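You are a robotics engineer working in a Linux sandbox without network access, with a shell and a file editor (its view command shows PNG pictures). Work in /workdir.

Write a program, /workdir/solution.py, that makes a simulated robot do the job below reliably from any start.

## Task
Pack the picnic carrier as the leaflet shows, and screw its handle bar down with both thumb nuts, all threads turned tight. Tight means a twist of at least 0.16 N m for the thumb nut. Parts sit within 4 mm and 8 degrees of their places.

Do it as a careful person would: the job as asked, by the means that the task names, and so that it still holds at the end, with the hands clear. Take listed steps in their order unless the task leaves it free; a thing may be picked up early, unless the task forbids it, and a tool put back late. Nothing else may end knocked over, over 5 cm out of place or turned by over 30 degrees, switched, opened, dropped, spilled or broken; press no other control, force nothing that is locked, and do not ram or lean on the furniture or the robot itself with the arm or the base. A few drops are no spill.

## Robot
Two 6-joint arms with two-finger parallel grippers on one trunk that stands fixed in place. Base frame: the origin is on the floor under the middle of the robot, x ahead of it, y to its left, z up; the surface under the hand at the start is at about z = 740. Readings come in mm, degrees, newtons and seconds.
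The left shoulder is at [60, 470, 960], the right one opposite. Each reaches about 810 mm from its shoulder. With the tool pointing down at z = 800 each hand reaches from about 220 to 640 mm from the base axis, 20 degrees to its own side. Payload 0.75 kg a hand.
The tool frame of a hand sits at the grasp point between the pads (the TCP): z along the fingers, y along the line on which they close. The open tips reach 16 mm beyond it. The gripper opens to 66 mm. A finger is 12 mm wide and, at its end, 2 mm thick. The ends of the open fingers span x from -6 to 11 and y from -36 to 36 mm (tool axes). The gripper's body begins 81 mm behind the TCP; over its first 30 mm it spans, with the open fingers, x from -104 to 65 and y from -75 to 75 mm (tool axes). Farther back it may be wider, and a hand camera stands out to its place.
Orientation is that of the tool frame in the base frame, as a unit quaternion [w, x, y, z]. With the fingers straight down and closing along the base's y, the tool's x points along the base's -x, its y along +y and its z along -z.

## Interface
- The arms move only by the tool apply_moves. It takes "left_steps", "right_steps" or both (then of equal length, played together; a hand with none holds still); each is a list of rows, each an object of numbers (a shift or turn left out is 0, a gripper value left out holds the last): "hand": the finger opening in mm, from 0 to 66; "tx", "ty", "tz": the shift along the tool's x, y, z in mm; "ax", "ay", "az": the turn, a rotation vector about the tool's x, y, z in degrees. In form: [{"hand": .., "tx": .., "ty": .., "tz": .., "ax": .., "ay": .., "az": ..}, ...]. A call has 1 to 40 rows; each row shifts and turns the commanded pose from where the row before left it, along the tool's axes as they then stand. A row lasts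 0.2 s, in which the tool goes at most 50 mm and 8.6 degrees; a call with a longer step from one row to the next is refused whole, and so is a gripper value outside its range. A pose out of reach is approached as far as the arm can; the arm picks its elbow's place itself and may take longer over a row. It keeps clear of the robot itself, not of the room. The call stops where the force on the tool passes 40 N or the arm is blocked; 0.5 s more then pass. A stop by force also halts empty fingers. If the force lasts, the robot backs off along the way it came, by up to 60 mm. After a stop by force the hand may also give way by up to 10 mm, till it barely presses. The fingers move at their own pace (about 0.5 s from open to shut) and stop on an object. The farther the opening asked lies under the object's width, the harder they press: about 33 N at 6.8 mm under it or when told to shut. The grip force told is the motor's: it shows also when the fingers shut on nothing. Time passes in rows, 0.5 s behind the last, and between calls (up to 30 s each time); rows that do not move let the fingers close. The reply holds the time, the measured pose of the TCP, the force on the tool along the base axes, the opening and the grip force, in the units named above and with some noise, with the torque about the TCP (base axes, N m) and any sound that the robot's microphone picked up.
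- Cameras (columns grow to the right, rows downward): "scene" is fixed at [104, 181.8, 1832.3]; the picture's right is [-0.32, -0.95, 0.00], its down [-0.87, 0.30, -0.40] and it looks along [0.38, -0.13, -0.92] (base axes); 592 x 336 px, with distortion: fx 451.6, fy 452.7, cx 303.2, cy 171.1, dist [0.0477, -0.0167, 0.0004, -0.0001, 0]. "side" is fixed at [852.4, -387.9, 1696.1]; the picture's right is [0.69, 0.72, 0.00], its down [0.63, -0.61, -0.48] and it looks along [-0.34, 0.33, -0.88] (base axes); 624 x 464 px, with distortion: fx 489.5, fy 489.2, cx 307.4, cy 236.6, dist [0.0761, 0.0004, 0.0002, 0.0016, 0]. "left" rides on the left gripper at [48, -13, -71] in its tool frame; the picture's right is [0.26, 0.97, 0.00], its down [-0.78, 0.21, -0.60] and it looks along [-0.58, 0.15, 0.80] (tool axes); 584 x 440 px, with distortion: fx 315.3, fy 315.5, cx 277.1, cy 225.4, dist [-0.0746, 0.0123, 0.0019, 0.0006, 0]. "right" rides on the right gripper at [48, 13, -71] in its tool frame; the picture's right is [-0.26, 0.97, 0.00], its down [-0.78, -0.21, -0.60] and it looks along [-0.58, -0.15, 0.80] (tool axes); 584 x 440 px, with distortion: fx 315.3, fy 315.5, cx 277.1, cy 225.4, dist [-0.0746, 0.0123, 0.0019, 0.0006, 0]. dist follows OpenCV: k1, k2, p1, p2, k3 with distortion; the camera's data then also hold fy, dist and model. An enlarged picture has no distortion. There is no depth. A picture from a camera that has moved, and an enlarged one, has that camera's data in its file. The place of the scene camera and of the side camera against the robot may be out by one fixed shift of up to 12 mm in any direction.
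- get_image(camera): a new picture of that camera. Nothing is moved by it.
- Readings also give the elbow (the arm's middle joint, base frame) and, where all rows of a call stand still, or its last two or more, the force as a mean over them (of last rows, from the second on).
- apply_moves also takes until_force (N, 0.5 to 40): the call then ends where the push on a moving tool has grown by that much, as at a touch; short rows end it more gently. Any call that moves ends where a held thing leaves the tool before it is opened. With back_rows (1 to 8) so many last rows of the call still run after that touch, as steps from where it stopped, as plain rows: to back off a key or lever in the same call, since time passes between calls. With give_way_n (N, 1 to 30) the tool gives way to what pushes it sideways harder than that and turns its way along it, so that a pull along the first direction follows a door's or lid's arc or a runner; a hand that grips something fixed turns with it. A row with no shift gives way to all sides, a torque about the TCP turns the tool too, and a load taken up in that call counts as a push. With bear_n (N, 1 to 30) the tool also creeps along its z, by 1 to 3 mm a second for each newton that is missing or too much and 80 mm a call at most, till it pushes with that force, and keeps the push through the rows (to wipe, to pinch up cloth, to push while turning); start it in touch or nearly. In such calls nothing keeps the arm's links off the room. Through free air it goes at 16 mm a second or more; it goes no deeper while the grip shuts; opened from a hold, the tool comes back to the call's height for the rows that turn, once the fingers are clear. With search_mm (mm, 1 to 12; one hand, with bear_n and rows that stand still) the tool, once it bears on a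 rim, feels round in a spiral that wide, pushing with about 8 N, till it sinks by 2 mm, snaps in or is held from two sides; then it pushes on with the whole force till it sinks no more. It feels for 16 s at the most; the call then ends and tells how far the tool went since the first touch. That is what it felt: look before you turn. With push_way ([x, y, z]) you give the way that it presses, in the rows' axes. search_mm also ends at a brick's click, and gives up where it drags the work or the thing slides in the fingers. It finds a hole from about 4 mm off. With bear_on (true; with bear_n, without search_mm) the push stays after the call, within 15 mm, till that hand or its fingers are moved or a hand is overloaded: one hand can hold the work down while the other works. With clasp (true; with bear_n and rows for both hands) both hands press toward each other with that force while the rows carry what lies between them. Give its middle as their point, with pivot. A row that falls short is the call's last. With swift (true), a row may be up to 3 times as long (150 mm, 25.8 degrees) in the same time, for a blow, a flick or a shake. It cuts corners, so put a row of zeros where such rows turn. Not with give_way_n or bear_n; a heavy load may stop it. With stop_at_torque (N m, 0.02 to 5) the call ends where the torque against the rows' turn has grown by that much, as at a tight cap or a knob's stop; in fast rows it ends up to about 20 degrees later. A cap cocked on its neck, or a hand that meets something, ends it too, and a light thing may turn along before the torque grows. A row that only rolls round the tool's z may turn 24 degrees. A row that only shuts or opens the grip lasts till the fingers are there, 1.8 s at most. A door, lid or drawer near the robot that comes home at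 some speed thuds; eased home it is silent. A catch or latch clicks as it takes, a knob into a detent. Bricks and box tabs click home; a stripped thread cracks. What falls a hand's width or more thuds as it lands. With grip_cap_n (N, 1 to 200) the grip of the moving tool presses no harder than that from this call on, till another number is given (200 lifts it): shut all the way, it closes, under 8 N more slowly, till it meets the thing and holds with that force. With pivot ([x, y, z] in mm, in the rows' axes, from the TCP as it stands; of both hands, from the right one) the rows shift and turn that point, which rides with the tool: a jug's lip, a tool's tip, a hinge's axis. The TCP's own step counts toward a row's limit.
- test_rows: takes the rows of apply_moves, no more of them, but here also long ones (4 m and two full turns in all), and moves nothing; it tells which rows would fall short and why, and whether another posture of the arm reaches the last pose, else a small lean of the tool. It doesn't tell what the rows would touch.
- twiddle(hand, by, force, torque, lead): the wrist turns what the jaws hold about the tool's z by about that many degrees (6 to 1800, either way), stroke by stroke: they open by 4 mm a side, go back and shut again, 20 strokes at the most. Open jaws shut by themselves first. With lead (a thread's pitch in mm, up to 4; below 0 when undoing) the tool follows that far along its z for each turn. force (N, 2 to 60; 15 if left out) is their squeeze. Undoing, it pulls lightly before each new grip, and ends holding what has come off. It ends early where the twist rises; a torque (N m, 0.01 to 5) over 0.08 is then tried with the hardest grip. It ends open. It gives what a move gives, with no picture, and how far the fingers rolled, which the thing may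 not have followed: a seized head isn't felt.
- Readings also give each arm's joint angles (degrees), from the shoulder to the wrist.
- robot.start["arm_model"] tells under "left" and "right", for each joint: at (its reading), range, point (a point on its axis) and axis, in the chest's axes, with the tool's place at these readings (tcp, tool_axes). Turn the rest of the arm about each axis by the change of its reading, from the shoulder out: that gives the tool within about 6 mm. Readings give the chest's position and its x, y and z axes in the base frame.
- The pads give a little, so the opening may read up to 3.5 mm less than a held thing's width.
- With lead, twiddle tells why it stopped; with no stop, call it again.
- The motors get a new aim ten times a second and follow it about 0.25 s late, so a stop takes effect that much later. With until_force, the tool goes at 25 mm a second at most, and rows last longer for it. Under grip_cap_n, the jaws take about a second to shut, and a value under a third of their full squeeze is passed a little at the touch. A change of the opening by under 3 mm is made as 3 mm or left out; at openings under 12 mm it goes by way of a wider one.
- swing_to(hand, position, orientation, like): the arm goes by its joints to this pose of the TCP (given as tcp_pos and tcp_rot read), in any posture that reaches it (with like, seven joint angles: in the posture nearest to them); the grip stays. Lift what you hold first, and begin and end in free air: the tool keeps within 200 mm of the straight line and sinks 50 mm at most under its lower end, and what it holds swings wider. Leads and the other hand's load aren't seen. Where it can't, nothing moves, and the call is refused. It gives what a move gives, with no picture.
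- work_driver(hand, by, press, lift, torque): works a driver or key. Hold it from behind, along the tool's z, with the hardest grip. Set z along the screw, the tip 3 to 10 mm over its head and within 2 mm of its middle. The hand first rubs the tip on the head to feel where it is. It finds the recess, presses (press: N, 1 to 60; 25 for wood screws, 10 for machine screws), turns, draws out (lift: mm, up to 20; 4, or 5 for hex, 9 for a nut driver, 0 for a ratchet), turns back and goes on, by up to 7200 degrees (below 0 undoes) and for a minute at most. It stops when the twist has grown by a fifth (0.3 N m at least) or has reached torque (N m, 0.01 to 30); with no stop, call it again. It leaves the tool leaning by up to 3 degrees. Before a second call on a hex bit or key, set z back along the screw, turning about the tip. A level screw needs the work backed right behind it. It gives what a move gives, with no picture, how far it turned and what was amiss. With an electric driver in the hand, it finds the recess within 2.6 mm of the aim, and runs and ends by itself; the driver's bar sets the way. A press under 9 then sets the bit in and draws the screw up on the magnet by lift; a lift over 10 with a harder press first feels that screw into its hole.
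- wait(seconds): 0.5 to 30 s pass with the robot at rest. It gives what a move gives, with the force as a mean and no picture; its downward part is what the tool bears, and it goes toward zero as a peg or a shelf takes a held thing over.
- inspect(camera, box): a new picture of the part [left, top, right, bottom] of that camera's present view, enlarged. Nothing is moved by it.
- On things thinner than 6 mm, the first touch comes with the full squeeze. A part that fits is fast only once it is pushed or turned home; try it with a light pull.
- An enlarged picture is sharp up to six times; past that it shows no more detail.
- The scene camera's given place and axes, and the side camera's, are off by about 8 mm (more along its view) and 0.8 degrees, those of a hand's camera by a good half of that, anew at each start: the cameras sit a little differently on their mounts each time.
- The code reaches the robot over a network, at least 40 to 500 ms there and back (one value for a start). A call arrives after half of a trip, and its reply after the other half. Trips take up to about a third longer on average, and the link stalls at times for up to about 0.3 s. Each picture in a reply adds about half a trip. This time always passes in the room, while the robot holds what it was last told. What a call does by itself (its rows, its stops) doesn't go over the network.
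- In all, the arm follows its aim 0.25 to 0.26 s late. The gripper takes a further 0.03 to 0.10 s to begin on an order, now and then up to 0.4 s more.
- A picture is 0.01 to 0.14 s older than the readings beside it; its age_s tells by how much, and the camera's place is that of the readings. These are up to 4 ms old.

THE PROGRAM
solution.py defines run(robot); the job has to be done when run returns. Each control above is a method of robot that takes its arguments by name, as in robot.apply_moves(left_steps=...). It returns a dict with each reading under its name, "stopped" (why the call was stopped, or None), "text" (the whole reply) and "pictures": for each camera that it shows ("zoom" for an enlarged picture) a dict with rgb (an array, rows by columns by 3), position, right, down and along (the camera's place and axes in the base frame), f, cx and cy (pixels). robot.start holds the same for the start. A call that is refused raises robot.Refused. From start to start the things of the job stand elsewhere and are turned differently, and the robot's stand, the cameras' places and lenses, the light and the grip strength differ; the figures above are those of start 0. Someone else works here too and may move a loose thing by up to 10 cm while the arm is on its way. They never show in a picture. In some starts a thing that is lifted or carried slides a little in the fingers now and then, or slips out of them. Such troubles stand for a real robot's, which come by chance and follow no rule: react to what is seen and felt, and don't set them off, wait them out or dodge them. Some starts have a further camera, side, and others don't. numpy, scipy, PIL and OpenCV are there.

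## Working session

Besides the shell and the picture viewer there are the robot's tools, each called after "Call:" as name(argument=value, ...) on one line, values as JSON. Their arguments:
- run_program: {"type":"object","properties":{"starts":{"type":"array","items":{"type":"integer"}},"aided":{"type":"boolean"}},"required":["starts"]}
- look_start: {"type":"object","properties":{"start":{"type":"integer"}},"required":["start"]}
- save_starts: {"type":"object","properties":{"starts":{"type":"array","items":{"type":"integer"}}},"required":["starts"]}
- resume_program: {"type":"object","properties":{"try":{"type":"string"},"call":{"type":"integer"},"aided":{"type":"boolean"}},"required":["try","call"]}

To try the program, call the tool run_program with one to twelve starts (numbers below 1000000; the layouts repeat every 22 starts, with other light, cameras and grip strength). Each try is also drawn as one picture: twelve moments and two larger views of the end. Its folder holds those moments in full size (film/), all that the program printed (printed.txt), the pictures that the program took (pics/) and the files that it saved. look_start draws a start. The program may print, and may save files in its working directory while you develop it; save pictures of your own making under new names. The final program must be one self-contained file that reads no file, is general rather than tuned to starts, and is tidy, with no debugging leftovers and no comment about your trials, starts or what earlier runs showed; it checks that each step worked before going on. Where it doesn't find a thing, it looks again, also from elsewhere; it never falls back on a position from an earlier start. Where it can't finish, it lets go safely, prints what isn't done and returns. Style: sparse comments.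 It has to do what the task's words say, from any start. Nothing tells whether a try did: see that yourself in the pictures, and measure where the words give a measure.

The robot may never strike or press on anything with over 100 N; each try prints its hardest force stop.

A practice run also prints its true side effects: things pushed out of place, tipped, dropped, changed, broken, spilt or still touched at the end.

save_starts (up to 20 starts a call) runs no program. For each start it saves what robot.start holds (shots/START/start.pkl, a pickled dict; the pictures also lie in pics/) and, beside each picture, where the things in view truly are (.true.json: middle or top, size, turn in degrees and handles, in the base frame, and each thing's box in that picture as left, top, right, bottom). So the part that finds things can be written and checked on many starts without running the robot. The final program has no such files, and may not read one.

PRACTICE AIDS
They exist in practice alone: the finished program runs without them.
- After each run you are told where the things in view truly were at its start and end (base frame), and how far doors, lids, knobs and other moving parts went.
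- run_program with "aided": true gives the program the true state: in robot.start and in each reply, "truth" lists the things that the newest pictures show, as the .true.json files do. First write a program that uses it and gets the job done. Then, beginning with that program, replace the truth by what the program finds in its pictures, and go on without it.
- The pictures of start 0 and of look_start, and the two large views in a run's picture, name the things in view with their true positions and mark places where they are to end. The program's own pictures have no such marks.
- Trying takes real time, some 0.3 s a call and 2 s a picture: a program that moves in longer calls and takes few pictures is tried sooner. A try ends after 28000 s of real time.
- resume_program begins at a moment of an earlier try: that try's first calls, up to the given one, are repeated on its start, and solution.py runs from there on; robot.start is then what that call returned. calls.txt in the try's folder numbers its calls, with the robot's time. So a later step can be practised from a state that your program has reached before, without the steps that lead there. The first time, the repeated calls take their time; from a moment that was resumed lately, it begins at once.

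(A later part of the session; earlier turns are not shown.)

```bash
cd /workdir && cat src/d_arm.py src/e_calib.py
```

```text
def spin(axis, a):
    """Rotation matrices about a coordinate axis for an array of angles."""
    c, s = np.cos(np.radians(a)), np.sin(np.radians(a))
    R = np.zeros(np.shape(a) + (3, 3))
    i, j = (axis + 1) % 3, (axis + 2) % 3
    R[..., axis, axis], R[..., i, i], R[..., j, j], R[..., j, i], R[..., i, j] = 1, c, c, s, -s
    return R


class Chain:
    """Kinematics of one arm: bearing, shoulder, elbow, forearm roll, wrist pitch, tool roll."""
    LOW = np.array([-170, -88, 22, -100, 4, -160.0])
    HIGH = np.array([170, 78, 160, 100, 123, 160.0])

    def __init__(self, model, chest):
        p = np.array(model['point'], float)
        self.shoulder = p[1] + np.round(chest)
        self.upper, self.fore, self.hand = norm(p[3] - p[1]), norm(p[5] - p[3]), norm(model['tcp'] - p[5])

    def reaches(self, q):
        return ((q >= self.LOW) & (q <= self.HIGH)).all(-1)

    def links(self, q):
        """The poses of the forearm, at the elbow, and of the tool."""
        base = spin(2, q[..., 0])
        F, T = np.zeros((2,) + q.shape[:-1] + (4, 4)) + np.eye(4)
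        F[..., :3, :3] = base @ spin(1, q[..., 1] + q[..., 2])
        F[..., :3, 3] = self.shoulder + self.upper * (base @ spin(1, q[..., 1]))[..., 2]
        T[..., :3, :3] = F[..., :3, :3] @ spin(2, q[..., 3]) @ spin(1, q[..., 4]) @ spin(2, q[..., 5])
        T[..., :3, 3] = F[..., :3, 3] + self.fore * F[..., :3, 2] + self.hand * T[..., :3, 2]
        return F, T

    def fk(self, q):
        return self.links(q)[1]

    def ik(self, T):
        d = T[..., :3, 3] - self.hand * T[..., :3, 2] - self.shoulder
        a, b, c = self.upper, self.fore, norm(d, axis=-1)
        bearing = np.degrees(np.arctan2(d[..., 1], d[..., 0]))
        bend = np.arccos(np.clip((c * c - a * a - b * b) / (2 * a * b), -1, 0.96))
        lean = np.degrees(np.arccos(d[..., 2] / c) - np.arctan2(b * np.sin(bend), a + b * np.cos(bend)))
        bend = np.degrees(bend)
        R = np.swapaxes(spin(2, bearing) @ spin(1, lean + bend), -1, -2) @ T[..., :3, :3]
        wrist = np.degrees([np.arctan2(R[..., 1, 2], R[..., 0, 2]), np.arccos(np.clip(R[..., 2, 2], -1, 1)),
                            np.arctan2(R[..., 2, 1], -R[..., 2, 0])])
        return np.stack([bearing, lean, bend, *wrist], -1)

    def sag(self, q):
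        F, T = self.links(q)
        e, w, t = (np.hypot(*(p - self.shoulder)[:2]) for p in (F[:3, 3], put(F, Z * self.fore), T[:3, 3]))
        e *= np.sign(q[1])
        return np.array([0, 1.42e-3 * 0.85 * (e + w + 0.47 * t), 1.67e-3 * (0.85 * w + 0.4 * t - 1.25 * e), 0, 0, 0])


class Trouble(Exception):
    """The job can't go on."""


    """The step in hand has to be planned anew."""


def between(A, B, s):
    return nudged(A, s * offset(B, A))


class Arm(Chain):
    """One arm. Poses are true ones: the joints' zero errors, sag and slack are made up for here."""
    SLACK = np.array([0.28, 0.68, 0.35, 0.05, 0.05, 0.35])

    def __init__(self, robot, side):
        start = robot.start
        super().__init__(start['arm_model'][side], start['chest position'])
        self.robot, self.side, self.both = robot, side, [self]
        self.base, self.zero, self.bias, self.lean = np.eye(4), np.zeros(6), np.zeros(6), np.zeros(6)
        self.note(start)
        self.told_eye = inv(self.read) @ View(start['pictures'][side]).told
        self.eye, self.levers = self.told_eye, np.zeros((0, 7))
        self.aim, self.load, self.parked = None, None, False

    def note(self, reply):
        w, x, y, z = reply[self.side + '_tcp_rot']
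        self.read = pose(reply[self.side + '_tcp_pos'], Rotation.from_quat([x, y, z, w]).as_matrix())
        self.gap, self.twist = reply[self.side + '_finger_gap'], -self.read[:3, 2] @ reply[self.side + '_wrist_torque']
        self.angles = reply[self.side + '_joint angles']

    def call(self, control, **arguments):
        reply = control(**arguments)
        for arm in self.both:
            arm.note(reply)
        if self.load:
            self.load.T = self.T @ self.load.held
        if reply['stopped']: trace('STOP', self.side, reply['stopped'][:110]) #D
        return reply

    def tool(self, q):
        return self.base @ self.fk(q + self.zero)

    def joints(self, T):
        return self.ik(inv(self.base) @ T) - self.zero

    @property
    def q(self):
        return self.ik(self.read)

    @property
    def T(self):
        return self.tool(self.q)

    def look(self):
        """The camera's told place is the newest reading, once its lever and its fixed shift against the TCP's are taken off."""
        view = photograph(self.robot, self.side)
        place, R = view.told[:3, 3], view.told[:3, :3] @ self.told_eye[:3, :3].T
        self.levers = np.vstack([self.levers, np.c_[R, np.eye(3), place - self.read[:3, 3]]])
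        apart = self.levers[-3:, :6] @ np.linalg.lstsq(self.levers[:, :6], self.levers[:, 6], rcond=None)[0]
        self.read = pose(place - apart, R)
        view.joints, view.gap = self.q, self.gap
        return self.hang(view)

    def hang(self, view):
        """Give a view of this hand's camera its pose, by the present calibration."""
        view.tool = self.tool(view.joints)
        view.T, view.bodies = view.tool @ self.eye, [(finger_shape(view.gap), view.tool, 1.0)]
        return view

    def command(self, q):
        return self.fk(q - self.sag(q) + self.bias + self.lean * self.SLACK)

    def sync(self):
        """Set the robot's own aim, which no reading tells, to where the arm stands. Only in free air."""
        self.lean = np.zeros(6)
        for _ in range(5):
            self.aim = self.command(np.clip(self.q, self.LOW, self.HIGH))
            x, y, z, w = Rotation.from_matrix(self.aim[:3, :3]).as_quat().tolist()
            try:
                return self.call(self.robot.swing_to, hand=self.side, position=self.aim[:3, 3].tolist(),
                                 orientation=[w, x, y, z], like=list(self.angles))
            except self.robot.Refused:
                row = dict(zip(('tx', 'ty', 'tz'), (20 * self.read[2, :3]).tolist()))
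                self.call(self.robot.apply_moves, **{self.side + '_steps': [row]})
        raise Trouble(f'the {self.side} arm is stuck')

    def send(self, rows, gap=None, **options):
        """Run the rows. False if a torque limit stopped them; any other stop, or a lost load, is a mishap."""
        if gap is not None:
            rows[0]['hand'] = float(gap)
        self.parked = False
        for k in range(0, len(rows), 40):
            reply, load = self.call(self.robot.apply_moves, **{self.side + '_steps': rows[k:k + 40]}, **options), self.load
            if reply['stopped']:
                self.lean = np.zeros(6)
                self.aim = self.command(self.q)
            if load and self.gap < 0.45 * load.grip.width:
                self.load, load.lost = None, True
                raise Again(f'the {load.name} slipped from the hand')
            if reply['stopped'] and 'stop_at_torque' in options:
                return False
            if reply['stopped'] or 'out of reach' in reply['text']:
                if not reply['stopped']: trace('REACH', reply['text'][reply['text'].index('out of reach'):][:150], self.q) #D
                raise Again(f'the {self.side} arm did not get where it was sent')
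        return True

    def play(self, aims, gap=None, **options):
        rows = []
        for aim in aims:
            step = offset(aim, self.aim)
            parts, start = int(max(norm(step[:3]) / 48, norm(step[3:]) / 8.3)) + 1, self.aim
            for k in range(1, parts + 1):
                D, self.aim = inv(self.aim) @ between(start, aim, k / parts), between(start, aim, k / parts)
                rows.append(dict(zip(('tx', 'ty', 'tz', 'ax', 'ay', 'az'), np.r_[D[:3, 3], turn_of(D[:3, :3])].tolist())))
        return self.send(rows, gap, **options)

    def roll(self, angle, step=23.0, **options):
        count = int(np.ceil(abs(angle) / step)) or 1
        self.aim, self.lean[5] = self.aim @ pose(R=turn(Z * angle)), np.sign(angle)
        return self.send([{'az': float(angle) / count} for _ in range(count)], **options)

    def follow(self, path, gap=None, learn=True, **options):
        """Run through joint positions, one a row."""
        aims, last = [], self.q
        path = np.clip(path, self.LOW - 3, self.HIGH + 3)
        for q in path:
            moving = np.abs(q - last) > 0.04
            self.lean, last = np.where(moving, np.sign(q - last), self.lean), np.where(moving, q, last)
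            aims.append(self.command(q))
        self.play(aims, gap, **options)
        if learn:
            self.bias = np.clip(self.bias + 0.5 * np.clip(path[-1] - self.q, -0.7, 0.7), -0.8, 0.8)

    def line(self, T, speed=100.0, start=None):
        """Joint positions along a straight line, with gentle ends."""
        start = self.T if start is None else start
        step = offset(T, start)
        n = int(np.ceil(7.5 * max(norm(step[:3]), 3 * norm(step[3:]), 0.01) / speed))
        s = np.arange(1, n + 1) / n
        return self.joints(np.array([nudged(start, step * k * k * (3 - 2 * k)) for k in s]))

    def move(self, T, speed=100.0, **options):
        self.follow(self.line(T, speed), **options)

    def settle(self, T, within=0.6, point=(0, 0, 0), tries=7):
        """Correct until a point of the tool is where the pose T would have it, asking less with each try."""
        for k in range(tries):
            miss, ease = put(T, point) - put(self.T, point), 1 + 0.2 * k
            if norm(miss * [1, 1, 0.5]) < within * ease and norm(offset(T, self.T)[3:]) < 0.6 * ease:
                break
            self.follow([self.joints(T)])

    def fingers(self, gap, **options):
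        self.play([self.aim] * 2, gap, **options)


MOUNT_DOUBT = np.array([4, 4, 4, 0.45, 0.45, 0.45])
ARM_DOUBT = np.array([1.5, 1.5, 1.5, 3, 3, 3, 2, 2, 1, 0.3, 0.3, 0.1])


def looking(arm, eyes, target, spot=(0, -0.3, 1)):
    """Tool poses whose camera stands at one of the eyes and has the target at spot, a direction in the picture's axes."""
    rolls = spin(2, np.arange(0, 360, 20.0)) @ spin(1, 180.0)
    eyes, R = np.repeat(eyes, len(rolls), 0), np.tile(rolls, (len(eyes), 1, 1))
    have, want = R @ unit(arm.eye[:3, :3] @ spot), unit(target - eyes)
    T = np.tile(np.eye(4), (len(R), 1, 1))
    T[:, :3, :3] = turn(unit(np.cross(have, want)) * np.degrees(np.arccos((have * want).sum(1, keepdims=True).clip(-1, 1)))) @ R
    T[:, :3, 3] = eyes - T[:, :3, :3] @ arm.eye[:3, 3]
    return T


def vantages(arm, target):
    """Joint positions, high over everything, from which the hand's camera has the target in view."""
    eyes = np.array([(x, target[1] + y, z) for x in range(250, 560, 75) for y in range(-300, 301, 75) for z in (1070, 1130)])
    T = looking(arm, eyes[norm(eyes - target, axis=1) < 430], target)
    q = arm.joints(T)
    return q[arm.reaches(q) & (q[:, 2] > 30) & (np.abs(q[:, 3]) < 45) & (np.abs(q[:, 5]) < 145) & (T[:, 2, 2] < -0.8)
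             & (T[:, 2, 3] > 985) & (T[:, 0, 3] < 560)]


def telling_views(arm, F, count):
    """The vantages over the frame at F that tell most about the arm's errors."""
    postures, gains = vantages(arm, put(F, 30 * Z)), []
    for q in postures:
        T, steps = arm.fk(q), 1e-3 * np.eye(6)
        M = inv(T) @ F
        mounts = np.array([T @ nudged(np.eye(4), step) @ M for step in steps])
        J = np.c_[1e3 * offset(arm.fk(q + steps) @ M, F).T, 1e3 * offset(mounts, F).T, np.eye(6)[:, [0, 1, 5]]]
        gains.append(J.T @ np.diag(1 / np.square([0.6, 0.6, 0.8, 0.15, 0.15, 0.15])) @ J)
    known, chosen = np.diag(1 / np.r_[ARM_DOUBT[:6], [0.6] * 3, [0.4] * 3, 50, 50, 20] ** 2), []
    for _ in range(min(count, len(postures))):
        k = np.linalg.slogdet(known + np.array(gains))[1].argmax()
        known += gains[k]
        chosen.append(postures[k])
    return sorted(chosen, key=lambda q: q[5])


def find_mount(arm, views):
    """Where the camera sits on the hand, from the fingers' outlines. Returns the fit."""
    sights = []
    for view in views:
        alone = copy.copy(view)
        alone.T, alone.bodies = arm.told_eye, []
        sights.append((alone, Tips(view.gap)))
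    right, down, along = arm.told_eye[:3, :3].T
    starts = [start for view, shape in sights[:3] for depth in (-6, 0, 6)
              for start in slide(view, shape, pose(along * depth), 13, np.array([right, down]))]
    fits = [Fit(sights, start, MOUNT_DOUBT, np.eye(4), (16, 12, 8, 5, 3, 2, 2))
            for _, start in sorted(starts, key=lambda s: -s[0])[:3]]
    return max(fits, key=lambda fit: fit.score)


class Calibration:
    """Joint zeros and camera mounts that make all sightings of things on the table agree."""

    def __init__(self, arms):
        self.arms, self.sights, self.places = arms, [], {}
        self.mounts = {arm: (np.eye(4), np.diag(1 / MOUNT_DOUBT ** 2)) for arm in arms}
        self.x = np.zeros((len(arms), 18))

    def set_mount(self, arm, fit):
        floor = np.diag(np.square([0.2, 0.2, 0.2, 0.05, 0.05, 0.05]))
        self.mounts[arm] = fit.T, np.linalg.inv(np.linalg.inv(fit.information + np.diag(1 / MOUNT_DOUBT ** 2)) + floor)
        self.apply()

    def add(self, arm, view, fit, key):
        floor = np.diag(np.square([0.5, 0.5, 0.5, 0.12, 0.12, 0.12]))
        weight = np.linalg.inv(np.linalg.inv(fit.information + 1e-3 * np.eye(6)) + floor)
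        self.sights.append((arm, view.joints, inv(view.T) @ fit.T, weight, key))
        self.places.setdefault(key, level((*fit.T[:2, 3], TABLE), yaw_of(fit.T)))

    def errors(self, arm, x):
        """Joint zeros, the arm's foot and the camera's mount."""
        return (x[:6].copy(), nudged(pose(arm.shoulder), x[6:12]) @ pose(-arm.shoulder),
                inv(nudged(self.mounts[arm][0], x[12:])) @ arm.told_eye)

    def apply(self):
        for arm, x in zip(self.arms, self.x):
            arm.zero, arm.base, arm.eye = self.errors(arm, x)

    def solve(self):
        keys, n = list(self.places), self.x.size
        for _ in range(3):
            H, g = np.eye(n + 3 * len(keys)) * 1e-6, np.zeros(n + 3 * len(keys))
            for i, (arm, x) in enumerate(zip(self.arms, self.x)):
                own = slice(18 * i, 18 * i + 18)
                H[own, own] = block_diag(np.diag(1 / ARM_DOUBT ** 2), self.mounts[arm][1])
                g[own] = -H[own, own] @ x
                zeros, bases, eyes = map(np.array, zip(*(self.errors(arm, x + d) for d in 1e-3 * np.eye(19, 18, -1))))
                for _, q, seen, weight, key in (s for s in self.sights if s[0] is arm):
                    miss = offset(bases @ arm.fk(q + zeros) @ eyes @ seen, self.places[key])
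                    J = np.c_[(miss[1:] - miss[0]).T * 1e3, -np.eye(6)[:, [0, 1, 5]]]
                    weight = weight / (1 + miss[0] @ weight @ miss[0] / 25)
                    at = np.r_[np.arange(18) + 18 * i, np.arange(3) + n + 3 * keys.index(key)]
                    H[np.ix_(at, at)] += J.T @ weight @ J
                    g[at] -= J.T @ weight @ miss[0]
            step = np.linalg.solve(H, g)
            self.x += step[:n].reshape(self.x.shape)
            for key, (dx, dy, da) in zip(keys, step[n:].reshape(-1, 3)):
                self.places[key] = nudged(self.places[key], np.array([dx, dy, 0, 0, 0, da]))
        self.apply()
```

```bash
cd /workdir && cat src/f_plan.py
```

```text
HAND = [box(-31, 25, -75, 75, -104, -65), box(25, 67, -25, 25, -92, -66), box(-105, -25, -27, 27, -140, -84),
        box(-30, 30, -30, 30, -230, -104)]
FOREARM = box(-35, 35, -35, 35, 0, 330)
TRUNK = np.mgrid[130:191:20, -640:641:8, 842:843].reshape(3, -1).T


def bodies_of(arm):
    F, T = (arm.base @ link for link in arm.links(arm.q + arm.zero))
    return [(finger_shape(arm.gap), T, 1.0), (Shape(HAND), T, 2.0), (Shape([FOREARM]), F, 5.0)]


class Thing:
    """T is its pose on the table, held its pose in the hand, seat its pose in the carrier."""

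    def __init__(self, name, T=None):
        self.name, self.kind, self.T = name, name.split()[-1], T
        self.shape, self.held, self.grip, self.seat, self.crown_of = SHAPES[self.kind], None, None, None, None
        self.hull, self.lost, self.not_at = Block(self.shape.corners), T is None, []
        self.marks = {colour: np.array(P, float) for colour, P in MARKS[name].items()}
        self.radius, self.height = norm(self.shape.corners[:, :2], axis=1).max(), self.shape.corners[:, 2].max()
        rim = self.shape.corners[ConvexHull(self.shape.corners[:, :2]).vertices] * [1, 1, 0]
        self.footprint = np.vstack([np.linspace(a, b, int(norm(b - a) / 20) + 1, False) for a, b in zip(rim, np.roll(rim, 1, 0))])

    def holds(self, p, margin=8.0):
        return (self.hull.planes @ np.r_[put(inv(self.T), p), 1]).max() < margin

    @property
    def crown(self):
        """Points all over what shows from above."""
        if self.crown_of is None or np.abs(self.crown_of - self.T).max() > 0.01:
            corners, back = put(self.T, self.shape.corners), inv(self.T)
            low, high = corners.min(0), corners.max(0)
            step = 6 if (high - low).max() < 300 else 15
            sky = np.mgrid[low[0]:high[0]:step, low[1]:high[1]:step, high[2] + 1:high[2] + 2].reshape(3, -1).T
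            drop = self.shape.hit(put(back, sky), np.tile(-back[:3, 2], (len(sky), 1)), 0)
            edges = put(self.T, self.shape.edges(put(back, self.T[:3, 3] + 1e4 * Z), step / 2)[0])
            points = np.vstack([edges, sky[drop < 1e4] - drop[drop < 1e4, None] * Z])
            points = points[np.argsort(-points[:, 2])]
            self.crown_points = points[np.unique(np.round(points[:, :2] / 3), axis=0, return_index=True)[1]]
            self.crown_of = self.T.copy()
        return self.crown_points


def rise_over(blocks, T, points, margin):
    """How far the blocks at T have to rise to pass over the points."""
    rise, back = 0.0, inv(T)
    for block in blocks:
        corners = put(T, block.corners)
        low, high = corners.min(0) - margin, corners.max(0) + margin
        near = points[(points > low).all(1) & (points[:, 0] < high[0]) & (points[:, 1] < high[1])]
        if len(near):
            enter, leave = block.span(put(back, near), -back[None, :3, 2], margin)
            rise = max(rise, leave[enter < leave].max(initial=0))
    return rise


def rise_of_hand(T, gap, points, margin):
    return max(rise_over(finger_shape(round(gap)).solids, T, points, margin), rise_over(HAND, T, points, margin + 3))


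def rise_of(arm, q, gap, points, margin, load=None):
    F, T = (arm.base @ link for link in arm.links(q + arm.zero))
    rise = max(rise_of_hand(T, gap, points, margin), rise_over([FOREARM], F, points, margin + 10))
    return rise if load is None else max(rise, rise_over([load.hull], T @ load.held, points, margin))


def tightness(T, gap, points):
    """The cost of the hand coming straight down to T among the points."""
    if min(put(T, block.corners)[:, 2].min() for block in HAND) < TABLE + 8:
        return np.inf
    for margin, cost in ((1.5, np.inf), (3, 7), (4.5, 3), (7, 1.2), (10, 0.4)):
        if rise_of_hand(T, gap, points, margin):
            return cost
    return 0.0


def strain(arm, T):
    """How awkward the postures for the tool poses T are."""
    q = arm.joints(T)
    over = np.stack([(45 - q[..., 2]) / 12, np.abs(q[..., 3]) / 45, (np.abs(q[..., 5]) - 110) / 35, (q[..., 4] - 110) / 10,
                     (30 - q[..., 4]) / 10, (q[..., 2] - 140) / 10])
    return np.where(arm.reaches(q), np.square(np.maximum(over, 0)).sum(0), np.inf)


class Grip:
    """A way to hold a thing: G is the tool's pose in the thing's axes; the fingers close along the bearing."""

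    def __init__(self, point, bearing, tilt, width, room=20, cost=0.0, pad=(3, 0, 10), cant=0.0):
        R = spin(2, bearing - 90.0) @ spin(0, cant) @ spin(1, 180.0 + tilt)
        self.G, self.pad, self.tilt, self.width = pose(point - R @ pad, R), np.array(pad, float), np.hypot(tilt, cant), width
        self.opening, self.cost = min(width + room, 66), cost + (self.tilt / 20) ** 2


@functools.lru_cache(None)
def grips_on(kind):
    """Rows of grips that differ only by the thing's symmetry."""
    tilts = (0, 10, -10, 20, -20, 30, -30, 42, -42, 54, -54)

    def around(step, point, width, tilts=tilts, start=0, span=360, **options):
        return [[Grip(spin(2, float(a)) @ point, a + start, tilt, width, **options) for a in range(0, span, step)] for tilt in tilts]

    if kind == 'frame':
        rows = [[Grip((5.5, 0, 18 + abs(tilt) / 16), a, tilt, 5.3)] for a in (0, 180) for tilt in tilts]
        rows += [[Grip((x, 0, 152), a, tilt, 10.8, cost=6)] for x in (POST, -POST) for a in (0, 180) for tilt in tilts]
    elif kind == 'tier':
        rows = around(90, (52.55, 0, 30), 4.8) + around(90, (52.55, 0, 30), 4.8, start=180)
    elif kind == 'divider':
        rows = around(90, (0, 22, 22), 3.9, room=16) + around(90, (0, 22, 22), 3.9, start=180, room=16)
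    elif kind == 'lid':
        rows = [row for start in (0, 30, 60) for row in around(90, (0, 0, 20), 23, start=start)]
    elif kind == 'bar':
        rows = around(180, (0, 0, 41), 10.8, start=90)
        rows += [row for cant in (15, -15, 30, -30) for row in around(180, (0, 0, 42.5), 10.8, tilts[:5], 90, cost=3, cant=cant)]
    elif kind == 'shaker':
        rows = around(15, (0, 0, 64), 28) + around(15, (0, 0, 76.5), 8.6, (-14,), room=12, cost=1, pad=(3, 0, 13))
    elif kind == 'nut':
        rows = around(15, (0, 0, 9.5), 27, (0,), pad=(0.5, 0, 10)) + around(15, (0, 0, 10.5), 27, tilts[1:])
    else:
        rows = around(15, (0, 0, 103), 25) if kind == 'flask' else around(15, (0, 0, 14), 41)
    return np.array(rows)


def of_grips(kind, name):
    return np.array([[getattr(grip, name) for grip in row] for row in grips_on(kind)])


def strains(arms, kind, poses):
    """The costs of all grips on a thing at the poses, by pose, arm, row and grip."""
    G = of_grips(kind, 'G')
    return np.vstack([np.stack([strain(arm, some[:, None, None] @ G) for arm in arms], 1)
                      for some in np.array_split(poses, len(poses) // 200 + 1)])


def fitting_costs(arms, kind):
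    """Things are fitted best with the hand upright, a nut only so, and a tier with the camera outside its wall."""
    tilt, aside = of_grips(kind, 'tilt'), np.linalg.inv(of_grips(kind, 'G'))[..., 1, 3]
    blind = np.array([(kind == 'tier') & (aside * arm.eye[1, 3] > 0) for arm in arms])
    return np.where(tilt > (0 if kind == 'nut' else 30), np.inf, (tilt / 14) ** 2) + 15 * blind


class Reach:
    """The costs of the grips on a thing at some poses. Obstacles are looked at only when a grip is about to be chosen."""

    def __init__(self, arms, kind, poses, points, fitting=False):
        self.arms, self.kind, self.points, self.fitting = arms, kind, points, fitting
        self.poses = np.reshape(poses, (-1, 4, 4))
        self.costs = strains(arms, kind, self.poses) + (fitting_costs(arms, kind) if fitting else 0)
        self.cost, self.grips = self.costs.min(3), {}

    def resolve(self, n, a, row):
        """Find the best grip of a row. True if that was done before."""
        if (n, a, row) in self.grips:
            return True
        arm, costs, best = self.arms[a], self.costs[n, a, row], (np.inf, None)
        for k in np.argsort(costs):
            grip = grips_on(self.kind)[row, k]
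            if costs[k] >= best[0]:
                break
            T = self.poses[n] @ grip.G
            cost = costs[k] + tightness(T, grip.width + RELEASE if self.fitting else grip.opening, self.points)
            if cost < best[0] and not rise_over([FOREARM], arm.base @ arm.links(arm.joints(T))[0], self.points, 15):
                best = cost, grip
        self.cost[n, a, row], self.grips[n, a, row] = best
        return False

    def taking_costs(self):
        """By arm and row, at the first pose."""
        for a, row in np.ndindex(self.cost.shape[1:]):
            self.resolve(0, a, row)
        return self.cost[0] + of_grips(self.kind, 'cost')[:, 0]


Transfer = collections.namedtuple('Transfer', 'cost stops arm take leave T')


def relay(source, target, between=None, stop_cost=0.0, stops=(0,)):
    """The first of the cheapest transfers from source to target that put the thing down so often at the poses between."""
    taking = of_grips(source.kind, 'cost')[:, 0]
    while True:
        onward, from_stop = [target.cost.min(0)], []
        for _ in range(max(stops)):
            from_stop.append(between.cost + taking + onward[-1] + stop_cost[:, None, None])
            onward.append((between.cost + from_stop[-1].min((1, 2), keepdims=True)).min(0))
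        totals = np.array([source.cost[0] + taking + onward[count] for count in stops])
        k, a, row = np.unravel_index(totals.argmin(), totals.shape)
        if totals.min() == np.inf:
            return Transfer(np.inf, *[None] * 5)
        chain = [(source, 0, a, row)]
        for costs in from_stop[:stops[k]][::-1]:
            n = (between.cost[:, a, row] + costs.min((1, 2))).argmin()
            chain.append((between, n, a, row))
            a, row = np.unravel_index(costs[n].argmin(), costs[n].shape)
            chain.append((between, n, a, row))
        chain.append((target, target.cost[:, a, row].argmin(), a, row))
        if all([reach.resolve(*at) for reach, *at in chain]):
            (_, *start), (reach, *end) = chain[:2]
            return Transfer(totals.min(), stops[k], source.arms[start[1]], source.grips[tuple(start)], reach.grips[tuple(end)],
                            reach.poses[end[0]])


def free_spots(thing, desk, points, keep_off):
    """Poses on the desk where the thing could stand, and the cost of putting it down there."""
    spots = np.array([level(p, yaw) for p in grid(np.maximum(desk[0] + 15, (275, -560)), np.minimum(desk[1], (640, 560)), 30)
                      for yaw in range(0, thing.shape.period or 1, 30)])
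    rims = spots[:, None, :2, 3] + thing.footprint[:, :2] @ np.swapaxes(spots[:, :2, :2], 1, 2)
    room, away = (cKDTree(P[:, :2]).query(rims)[0].min(1) for P in (points, keep_off))
    good = (room > 18) & (away > elbow_room(thing) + 12) & ((rims > desk[0]) & (rims < desk[1])).all((1, 2))
    return spots[good], REGRIP + 3 * np.maximum(1 - room[good] / 60, 0)


def elbow_room(thing):
    """How far from the carrier a loose thing has to stand."""
    return 50 if thing.height > 60 else 15


def slide_path(A, B, count):
    yaw = wrap(yaw_of(B) - yaw_of(A))
    return np.array([level(A[:3, 3] + s * (B - A)[:3, 3], yaw_of(A) + s * yaw) for s in np.linspace(0, 1, count)])


def in_the_way(paths, thing):
    """Whether the frame, moved along the paths, would touch the thing or end too near it."""
    P = (put(thing.T, thing.footprint)[:, :2] - paths[..., None, :2, 3]) @ paths[..., :2, :2]
    gaps = norm(np.maximum(np.abs(P) - [127, 68], 0), axis=-1).min(-1)
    return (gaps.min(-1) < np.clip(gaps[..., 0] - 1, 1, 12)) | (gaps[..., -1] < elbow_room(thing))


@functools.lru_cache(None)
def carrier_before(name):
    """Points over the carrier, in the frame's axes, as it is when this part's turn comes."""
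    done = itertools.takewhile(lambda step: step[0] != name, STEPS)
    return np.vstack([Thing('frame', pose()).crown] + [Thing(part, pose(seat)).crown for part, seats in done for seat in seats])


def choose_station(arms, desk, frame, things):
    """Where the frame stands best for the whole job, counting the work of getting it there."""
    places = [level(p, yaw) for p in grid((max(desk[0, 0] + 55, 340), -120), (500, 170), 20) for yaw in range(0, 360, 15)]
    places = np.array([frame.T] + [T for T in places if put(T, frame.footprint)[:, 0].min() > desk[0, 0] - 15])
    paths = np.array([slide_path(frame.T, T, 13) for T in places])
    moves = offset(places, frame.T)
    total = norm(moves[:, :2], axis=1) / 80 + np.abs(moves[:, 5]) / 50 + 4 * (np.arange(len(places)) > 0)
    for name, seats in STEPS:
        parts, costs = [thing for thing in things if thing.name == name], {}
        kind, carrier = parts[0].kind, carrier_before(name) + Z * TABLE
        takes = [Reach(arms, kind, part.T, np.vstack([TRUNK] + [t.crown for t in things if t is not part])).taking_costs()
                 for part in parts]
        regrips = REGRIP * (1 + (1 - np.eye(2)) * (1.6 if kind == 'nut' else 0.6))
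        for seat in seats:
            T, extra = pose(seat + Z * FITS[kind].early), fitting_costs(arms, kind)
            for row, k in np.argwhere(extra[0] < np.inf):
                grip = grips_on(kind)[row, k]
                extra[:, row, k] += tightness(shifted(T, Z * TABLE) @ grip.G, grip.width + RELEASE, carrier)
            leave = (strains(arms, kind, places @ T) + extra).min(3)
            for part, take in zip(parts, takes):
                twice = (take.min(1).clip(0, 30)[:, None] + regrips + leave.min(2)[:, None]).min((1, 2))
                costs[part, seat] = np.where(in_the_way(paths, part), twice + 1, np.minimum((take + leave).min((1, 2)), twice))
        total += np.min([sum(costs[pair] for pair in zip(order, seats)) for order in itertools.permutations(parts)], 0)
    choose_station.total = total #D
    if total.min() == np.inf:
        raise Trouble('there is no place where the hands could reach all of the carrier')
    return places[total.argmin()]


def within_reach(arm, T):
    """Joint positions for the tool poses, leaning the hand outwards where it would fall short."""
    q, axis = arm.joints(T), unit(np.cross(T[:, :3, 3] - arm.shoulder, Z))
    for lean in np.arange(1, 50, 1.0):
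        short = (q[:, 2] < arm.LOW[2]) | (q[:, 4] > arm.HIGH[4])
        if not short.any():
            break
        leaning = T[short]
        leaning[:, :3, :3] = turn(lean * axis[short]) @ leaning[:, :3, :3]
        q[short] = arm.joints(leaning)
    return q


def route(arm, goal, points, gap, margin=18.0):
    """Joint positions that lead up, over all the points and down to the joint position goal."""
    start, ends = arm.q, [arm.T, arm.tool(goal)]
    count = int(np.abs(goal - start).max() / 4 + norm((ends[1] - ends[0])[:2, 3]) / 20) + 2
    across = arm.tool(np.linspace(start, goal, count))
    across[:, 2, 3] = np.linspace(ends[0][2, 3], ends[1][2, 3], count)
    slope = 25 * np.abs(np.subtract.outer(np.arange(count), np.arange(count))).clip(1) - 25
    for _ in range(4):
        rises = np.array([rise_of(arm, q, gap, points, margin, arm.load) for q in within_reach(arm, across)])
        if rises.max() < 2:
            break
        across[:, 2, 3] = (across[:, 2, 3] + rises - slope).max(1)
    legs = [np.linspace(a, b, int(abs(a[2, 3] - b[2, 3]) / 10) + 2) for a, b in ((ends[0], across[0]), (across[-1], ends[1]))]
    return within_reach(arm, np.concatenate([legs[0], across, legs[1]]))


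def timed(arm, path, speed):
    """The path cut into rows, with gentle ends."""
    T = arm.tool(path)
    length = np.maximum(norm(np.diff(T[:, :3, 3], axis=0), axis=1), (np.abs(np.diff(path, axis=0)) * [6, 6, 6, 6, 6, 4]).max(1))
    along = np.r_[0, np.cumsum(length + 1e-6)]
    pace = np.ones(max(int(np.ceil(along[-1] / (0.2 * speed))), 1))
    pace = np.convolve(pace, [1, 2, 1])
    stops = np.cumsum(pace) / pace.sum() * along[-1]
    return np.array([np.interp(stops, along, joint) for joint in path.T]).T
```

```bash
cd /workdir && cat src/g_cell.py
```

```text
def standing(T):
    return level((T[0, 3], T[1, 3], TABLE), yaw_of(T))


class Cell:
    """The arms, the things, and how they are found and moved about."""

    def __init__(self, robot):
        self.robot = robot
        self.arms = [Arm(robot, side) for side in ('left', 'right')]
        for arm in self.arms:
            arm.both = self.arms
        self.frame, self.leaflet = Thing('frame'), Thing('leaflet')
        self.parts = [Thing(name) for name, seats in STEPS for _ in seats]
        self.calibration, self.desk = Calibration(self.arms), DESK
        self.cameras = {name: View(picture) for name, picture in robot.start['pictures'].items() if name in ('scene', 'side')}

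    def things(self, *but):
        return [thing for thing in [self.frame, self.leaflet] + self.parts if thing.T is not None and thing not in but]

    def points(self, *but):
        return np.vstack([TRUNK] + [thing.crown for thing in self.things(*but) if not thing.lost])

    def packed(self):
        return [part for part in self.parts if part.seat is not None]

    def carrier(self):
        return Group([(self.frame.shape, np.eye(4))] + [(part.shape, part.seat) for part in self.packed()])

    def set_frame(self, T):
        self.frame.T = T
        for part in self.packed():
            part.T = T @ part.seat

    def travel(self, arm, T, gap=None, speed=200.0, margin=18.0):
        for other in self.arms:
            if other is not arm and not other.parked:
                self.park(other)
        self.go(arm, within_reach(arm, T[None])[0], gap, speed, margin)

    def go(self, arm, q, gap=None, speed=200.0, margin=18.0):
        path = route(arm, q, self.points(arm.load), max(gap or 0, arm.gap), margin)
        arm.follow(timed(arm, path, speed), gap)

    def park(self, arm):
        """Rest the hand by the robot, where it hides least from the scene camera."""
        side, desk = np.sign(arm.shoulder[1]), grid((250, -600), (700, 600), 25)
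        rests = [pose((80, side * 225, 1130), spin(2, roll - side * 85.0) @ spin(1, 180.0)) for roll in (0, 50, -50, 100, -100)]
        rest = max(rests, key=lambda T: self.cameras['scene'].unhidden(desk, [(Shape(HAND), T, 10.0)]).sum())
        self.go(arm, arm.joints(rest), None if arm.load else 66, 300.0, 30.0)
        arm.parked = True

    def park_both(self):
        for arm in self.arms:
            if not arm.parked:
                self.park(arm)

    def furnish(self, view, *but):
        """The view with the known things in it."""
        view = copy.copy(view)
        view.bodies = view.bodies + [(thing.shape, thing.T, 1.0) for thing in self.things(*but) if not thing.lost
                                     and view.inside(view.pixels(put(thing.T, thing.hull.corners)), -60).any()]
        return view

    def fixed_view(self, camera, box=None):
        view = photograph(self.robot, camera, box)
        view.T, view.bodies = self.cameras[camera].T, [body for arm in self.arms for body in bodies_of(arm)]
        return view

    def register(self, camera, views, doubt):
        """Correct a fixed camera's pose so that it sees the carrier where the hands do."""
        sights = [(self.furnish(view, self.frame, *self.packed()), self.carrier()) for view in views]
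        start = locate(*sights[0], self.frame.T, 35, doubt, (-1.5, 0, 1.5)).T if doubt[0] > 10 else self.frame.T
        fit = Fit(sights, start, doubt, self.frame.T, WIDE)
        trace('register', camera, fit.score, offset(fit.T, self.frame.T), show='reg', view=sights[0][0], items=[(sights[0][1], fit.T)]) #D
        if fit.score > 0.3:
            self.cameras[camera].T = self.frame.T @ inv(fit.T) @ self.cameras[camera].T
            for view in views:
                view.T = self.cameras[camera].T
        return fit.score > 0.3

    def overview(self, camera):
        """The table in nine enlarged pictures."""
        self.park_both()
        wide = self.fixed_view(camera)
        box = wide.box_round(np.vstack([grid(*DESK, 20), grid(*DESK, 20) + 120 * Z]))
        size = (box[2:] - box[:2]) * 0.36
        corners = [box[:2] + (box[2:] - box[:2] - size) * [i, j] for i in (0, 0.5, 1) for j in (0, 0.5, 1)]
        view = mosaic(wide, [self.fixed_view(camera, np.r_[corner, corner + size]) for corner in corners])
        if self.calibration.sights and not self.frame.lost:
            self.register(camera, [view], np.array([20, 20, 10, 0.6, 0.6, 0.7]))
        return view

    def outlooks(self, near):
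        """Ever more views of the table: the fixed cameras', then the hands'."""
        for camera in sorted(self.cameras):
            yield self.overview(camera)
        for target in sorted(grid((350, -450), (650, 500), 180), key=lambda p: norm(p - near)):
            arm = self.arms[int(target[1] < 0)]
            postures = vantages(arm, target)
            if len(postures):
                self.travel(arm, arm.tool(postures[strain(arm, arm.tool(postures)).argmin()]), 66)
                yield arm.look()

    def may_stand(self, thing, T):
        return not any(other.holds(T[:3, 3] + 8 * Z) for other in self.things(thing) if not other.lost)

    def search(self, wanted):
        """Find the lost ones of these things. A doubtful likeness counts only when no view shows a better one."""
        missing = sorted((thing for thing in wanted if thing.lost), key=lambda thing: (thing.kind == 'shaker', -thing.radius))
        near = next((thing.T[:3, 3] for thing in missing if thing.T is not None), np.array([450, 0, TABLE]))
        doubtful = []
        for view in self.outlooks(near) if missing else ():
            finder = Finder(view)
            for thing in (thing for thing in missing if thing.lost):
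                merit, T = self.seek(finder, view, thing)
                if merit > 0.32:
                    thing.T, thing.lost = T, False
                elif merit:
                    doubtful.append((merit, thing, T))
            trace('searched', show='search', view=view, items=[(t.shape, t.T) for t in self.things() if not t.lost]) #D
            if not any(thing.lost for thing in missing):
                break
        for _, thing, T in sorted(doubtful, key=lambda sighting: -sighting[0]):
            if thing.lost and self.may_stand(thing, T):
                thing.T, thing.lost = T, False
        self.set_frame(self.frame.T)
        for thing in (thing for thing in missing if thing.lost):
            mishap, thing.not_at = Again if thing.not_at else Trouble, []
            raise mishap(f'the {thing.name} is nowhere to be seen')

    def seek(self, finder, view, thing):
        """The merit and the pose of the thing's best likeness in the view."""
        finder.view = self.furnish(view, thing)
        area, yaws = np.clip(self.desk + [[-110], [110]], *DESK), None
        if thing is self.leaflet:
            area, yaws = ((640, -400), (950, 400)), range(-12, 13, 3)
        fit = finder.find(thing, *area, np.array([15, 15, 6, 0.5, 0.5, 6]), yaws,
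                          lambda T: self.may_stand(thing, T) and all(norm(T[:3, 3] - p) > 12 for p in thing.not_at))
        trace('search', thing.name, fit and fit.merit, fit and fit.T[:3, 3]) #D
        if not fit:
            return 0, None
        eye = view.T[:3, 3]
        ray = fit.T[:3, 3] - eye
        return fit.merit, level(eye + ray * (TABLE - eye[2]) / ray[2], yaw_of(fit.T))

    def calibrate(self, count):
        """Look at the frame from several sides with each hand."""
        key, doubt = len(self.calibration.places), np.array([20, 20, 20, 5, 5, 5])
        for arm in self.arms:
            views = []
            for k, q in enumerate(telling_views(arm, self.frame.T, count)):
                self.travel(arm, arm.tool(q), (66, 30, 50)[k % 3], 300.0)
                views.append(arm.look())
            if key == 0:
                self.calibration.set_mount(arm, find_mount(arm, views))
            earlier = list(self.calibration.sights)
            for _ in range(2):
                self.calibration.sights = list(earlier)
                for view in views:
                    F = self.calibration.places.get(key, self.frame.T)
                    fit = Finder(self.furnish(arm.hang(view), self.frame)).find(
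                        self.frame, F[:2, 3] - 90, F[:2, 3] + 90, doubt, yaw_of(F) + np.arange(-9, 10, 3))
                    trace('calib', arm.side, fit and fit.score, fit and offset(fit.T, F), quiet=True) #D
                    if fit and fit.score > 0.4:
                        self.calibration.add(arm, view, fit, key)
                        self.calibration.solve()
            trace('calibrated', arm.side, len(self.calibration.sights) - len(earlier), arm.zero, offset(arm.eye, arm.told_eye)[:3], 'res', np.sqrt(np.mean([offset(arm.tool(q) @ arm.eye @ M, self.calibration.places[k]) ** 2 for b, q, M, w, k in self.calibration.sights if b is arm], 0))) #D
            if len(self.calibration.sights) - len(earlier) < count / 2:
                self.frame.lost = True
                raise Again(f'the {arm.side} hand does not see the frame')
        self.set_frame(self.calibration.places[key])

    def spot(self, view, thing):
        """Find a loose thing in a hand's view, at or near where it was. False if that place is out of sight."""
        finder, p = Finder(self.furnish(view, thing)), thing.T[:3, 3]
        doubt = np.array([4, 4, 4, 3, 3, 4]) if p[2] > TABLE + 3 else ON_TABLE
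        fit = finder.rate(thing, locate(finder.view, thing.shape, thing.T, 10, doubt), True)
        hidden = fit.shown < 0.3
        if fit.merit < 0.45 and not hidden:
            other = finder.find(thing, p - 125, p + 125, ON_TABLE, None, lambda T: self.may_stand(thing, T))
            if other and other.merit > fit.merit and (other.score > fit.score or fit.merit < 0.17):
                fit = other
        trace('spot', thing.name, fit.merit, fit.score, offset(fit.T, thing.T), fit.shown, show='spot', view=finder.view, items=[(thing.shape, fit.T)]) #D
        if fit.merit < 0.17 and hidden:
            return False
        if fit.merit < 0.17:
            thing.lost = True
            thing.not_at.append(p)
            raise Again(f'the {thing.name} is not where it was')
        period = thing.shape.period or 1e-6
        yaw = yaw_of(thing.T) + wrap(yaw_of(fit.T) - yaw_of(thing.T), period)
        thing.T = level((*fit.T[:2, 3], fit.T[2, 3] if fit.T[2, 3] > TABLE + 3 else TABLE), yaw)
        return True

    def see_carrier(self, arm, view, again=True):
        """Correct the carrier's pose by a hand's view, if that shows enough of it."""
        sight = self.furnish(view, self.frame, *self.packed()), self.carrier()
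        doubt = np.array([3, 3, 1.5, 0.3, 0.3, 1.2])
        fit = Fit([sight], self.frame.T, doubt, standing(self.frame.T), WIDE[2:])
        if fit.count < 90:
            trace('  carrier hidden', fit.score, fit.count, offset(fit.T, self.frame.T)) #D
            return
        if fit.score < 0.45:
            other = locate(*sight, standing(self.frame.T), 20, doubt * [4, 4, 1, 1, 1, 3], (-4, -2, 0, 2, 4))
            if other.score * min(other.count / fit.count, 1) > fit.score + 0.08 + 20 / fit.count:
                fit = other
        trace('  carrier', fit.score, fit.count, offset(fit.T, self.frame.T), show='carrier', view=sight[0], items=[(sight[1], fit.T)]) #D
        if fit.score > 0.2:
            self.set_frame(fit.T)
        elif again:
            self.see_carrier(arm, arm.look(), False)
        else:
            self.frame.lost = True
            raise Again('the carrier is not where it was')

    def see_load(self, arm):
        """Measure how the load sits in the fingers, where it may have slid. Returns the view."""
        view, load = arm.look(), arm.load
        T, R, pad = view.tool @ load.held, view.tool[:3, :3], put(view.tool, load.grip.pad)
        L = block_diag(R, R)
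        L[:3, 3:] = np.radians(np.cross(R.T, T[:3, 3] - pad)).T
        sight = self.furnish(view, load), load.shape
        fit = Fit([sight], T, L @ np.diag(np.square([0.8, 0.5, 0.7, 1, 1.2, 1])) @ L.T, None, WIDE)
        if fit.score < 0.62:
            swung = [pose(pad, turn(R[:, 1] * a)) @ pose(-pad) @ T for a in range(-24, 25, 4)]
            starts = sorted((s for S in swung for s in slide(*sight, S, 14, R.T[[0, 2]])), key=lambda s: -s[0])
            for _, start in starts[:3]:
                other = Fit([sight], start, L @ np.diag(np.square([4, 0.7, 4, 1.5, 4, 1.5])) @ L.T, None, WIDE[2:])
                if other.score > max(1.2 * fit.score, 0.36) and other.count > 0.6 * fit.count:
                    fit = other
        trace('  held', fit.score, fit.count, offset(inv(view.tool) @ fit.T @ load.grip.G @ pose(load.grip.pad), pose(load.grip.pad)), 'gap', arm.gap, show='held', view=sight[0], items=[(load.shape, fit.T)]) #D
        load.T, load.held = fit.T, inv(view.tool) @ fit.T
        return view

    def take(self, arm, thing, grip):
        was = thing.T
        above = was @ grip.G @ pose((15, 0, -85))
        self.travel(arm, shifted(above, Z * rise_of_hand(above, 66, self.points(), 10)), 66)
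        self.spot(arm.look(), thing)
        change = offset(thing.T, was)
        if norm(change[:2]) > 8 or abs(change[5]) > 5:
            raise Again(f'the {thing.name} stands elsewhere')
        tool = thing.T @ grip.G
        self.travel(arm, shifted(tool, 25 * Z), grip.opening, 120.0, 3.0)
        arm.settle(shifted(tool, 25 * Z), 1.5, grip.pad, 2)
        near = Finder(self.furnish(arm.look(), thing)) #D
        fit = near.rate(thing, Fit([(near.view, thing.shape)], thing.T, np.array([2, 2, 1, 0.5, 0.5, 1.5]), None, WIDE), True) #D
        trace('  near', thing.name, fit.merit, fit.score, fit.shown, fit.count, offset(fit.T, thing.T), show='near', view=near.view, items=[(thing.shape, fit.T)]) #D
        if thing.kind in ('shaker', 'frame'):
            arm.move(shifted(tool, 5 * Z), 40)
            arm.settle(shifted(tool, 5 * Z), 0.8, grip.pad)
        arm.move(tool, 30, learn=False)
        if arm.T[2, 3] > tool[2, 3] + 8:
            raise Again(f'the fingers met something at the {thing.name}')
        if thing is not self.frame:
            arm.settle(tool, 1.0, grip.pad, 5)
        miss = offset(inv(arm.T) @ tool, np.eye(4))
        arm.fingers(0, grip_cap_n=15 if thing.kind in ('cup', 'nut') else 200)
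        arm.fingers(0)
        trace('took', thing.name, arm.side, 'tilt', grip.tilt, 'gap', arm.gap, miss, 'q', arm.q.round()) #D
        if not -4 < arm.gap - grip.width < 2.5 or arm.gap < 1.5:
            raise Again(f'the {thing.name} is not in the fingers')
        arm.load, thing.grip, thing.not_at = thing, grip, []
        thing.held = nudged(np.eye(4), miss * [1, 0, 1, 0, 1, 0]) @ inv(grip.G)

    def let_go(self, arm):
        """Open the fingers a little, draw the hand out upwards and open it wide."""
        arm.load = None
        arm.fingers(min(arm.gap + RELEASE + 1, 66))
        start = arm.T
        rise = max(rise_of_hand(start, 66, self.points(), 8), 60)
        path = within_reach(arm, np.array([shifted(start, Z * up) for up in np.linspace(0, rise, 12)]))
        arm.follow(timed(arm, path, 80.0))
        arm.fingers(66)

    def put_down(self, arm, T, grip):
        """Stand the load on the table at T, coming with this grip."""
        load = arm.load
        T = level(T[:3, 3], yaw_of(T @ grip.G @ inv(load.grip.G)))
        self.travel(arm, shifted(T, 25 * Z) @ inv(load.held))
        self.see_load(arm)
        for up, speed in ((6, 40), (-3, 15)):
            arm.move(shifted(T, up * Z) @ inv(load.held), speed, learn=up > 0)
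        trace('  down', offset(arm.T @ load.held, T)) #D
        arm.move(arm.T, 15, learn=False)
        self.let_go(arm)
        load.T = standing(load.T)
        self.spot(arm.look(), load)

    def shift(self, thing, transfer):
        self.take(transfer.arm, thing, transfer.take)
        self.put_down(transfer.arm, transfer.T, transfer.leave)

    def unload(self, arm):
        """Stand the load on the nearest free spot that the grip allows."""
        load = arm.load
        points = self.points(load)
        spots, cost = free_spots(load, self.desk, points, self.frame.crown)
        tools = spots[:, None] @ np.array([level((0, 0, 0), a) for a in range(0, 360, 30)]) @ inv(load.held)
        cost = (cost + norm(spots[:, :2, 3] - load.T[:2, 3], axis=1) / 100)[:, None] + strain(arm, tools)
        cost[:, [bool(a % load.shape.period) if load.shape.period else False for a in range(0, 360, 30)]] = np.inf
        for k in np.argsort(cost, None)[:300]:
            tool = tools[np.unravel_index(k, cost.shape)]
            if cost.flat[k] < np.inf and tightness(tool, load.grip.width + RELEASE, points) < 1:
                return self.put_down(arm, tool @ load.held, load.grip)
        raise Trouble(f'there is no room to put the {load.name} down')

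    def recover(self):
        """Get the hands empty and clear, and find what is lost."""
        for arm in self.arms:
            if arm.parked:
                continue
            if arm.load and arm.load is not self.frame:
                arm.move(shifted(arm.T, 25 * Z), 40, learn=False)
            elif arm.load or rise_of_hand(arm.T, 66, self.points(), 5):
                self.let_go(arm)
            arm.sync()
            if arm.load:
                self.unload(arm)
        self.search([self.frame])
        self.search([self.leaflet] + self.parts if self.calibration.sights else [])

    def persist(self, action, *arguments):
        """Do the action, starting it over after each mishap."""
        for attempt in range(8):
            try:
                if attempt:
                    self.recover()
                return action(*arguments)
            except Again as mishap:
                reason = str(mishap)
                trace('AGAIN', reason) #D
        raise Trouble(reason)
```

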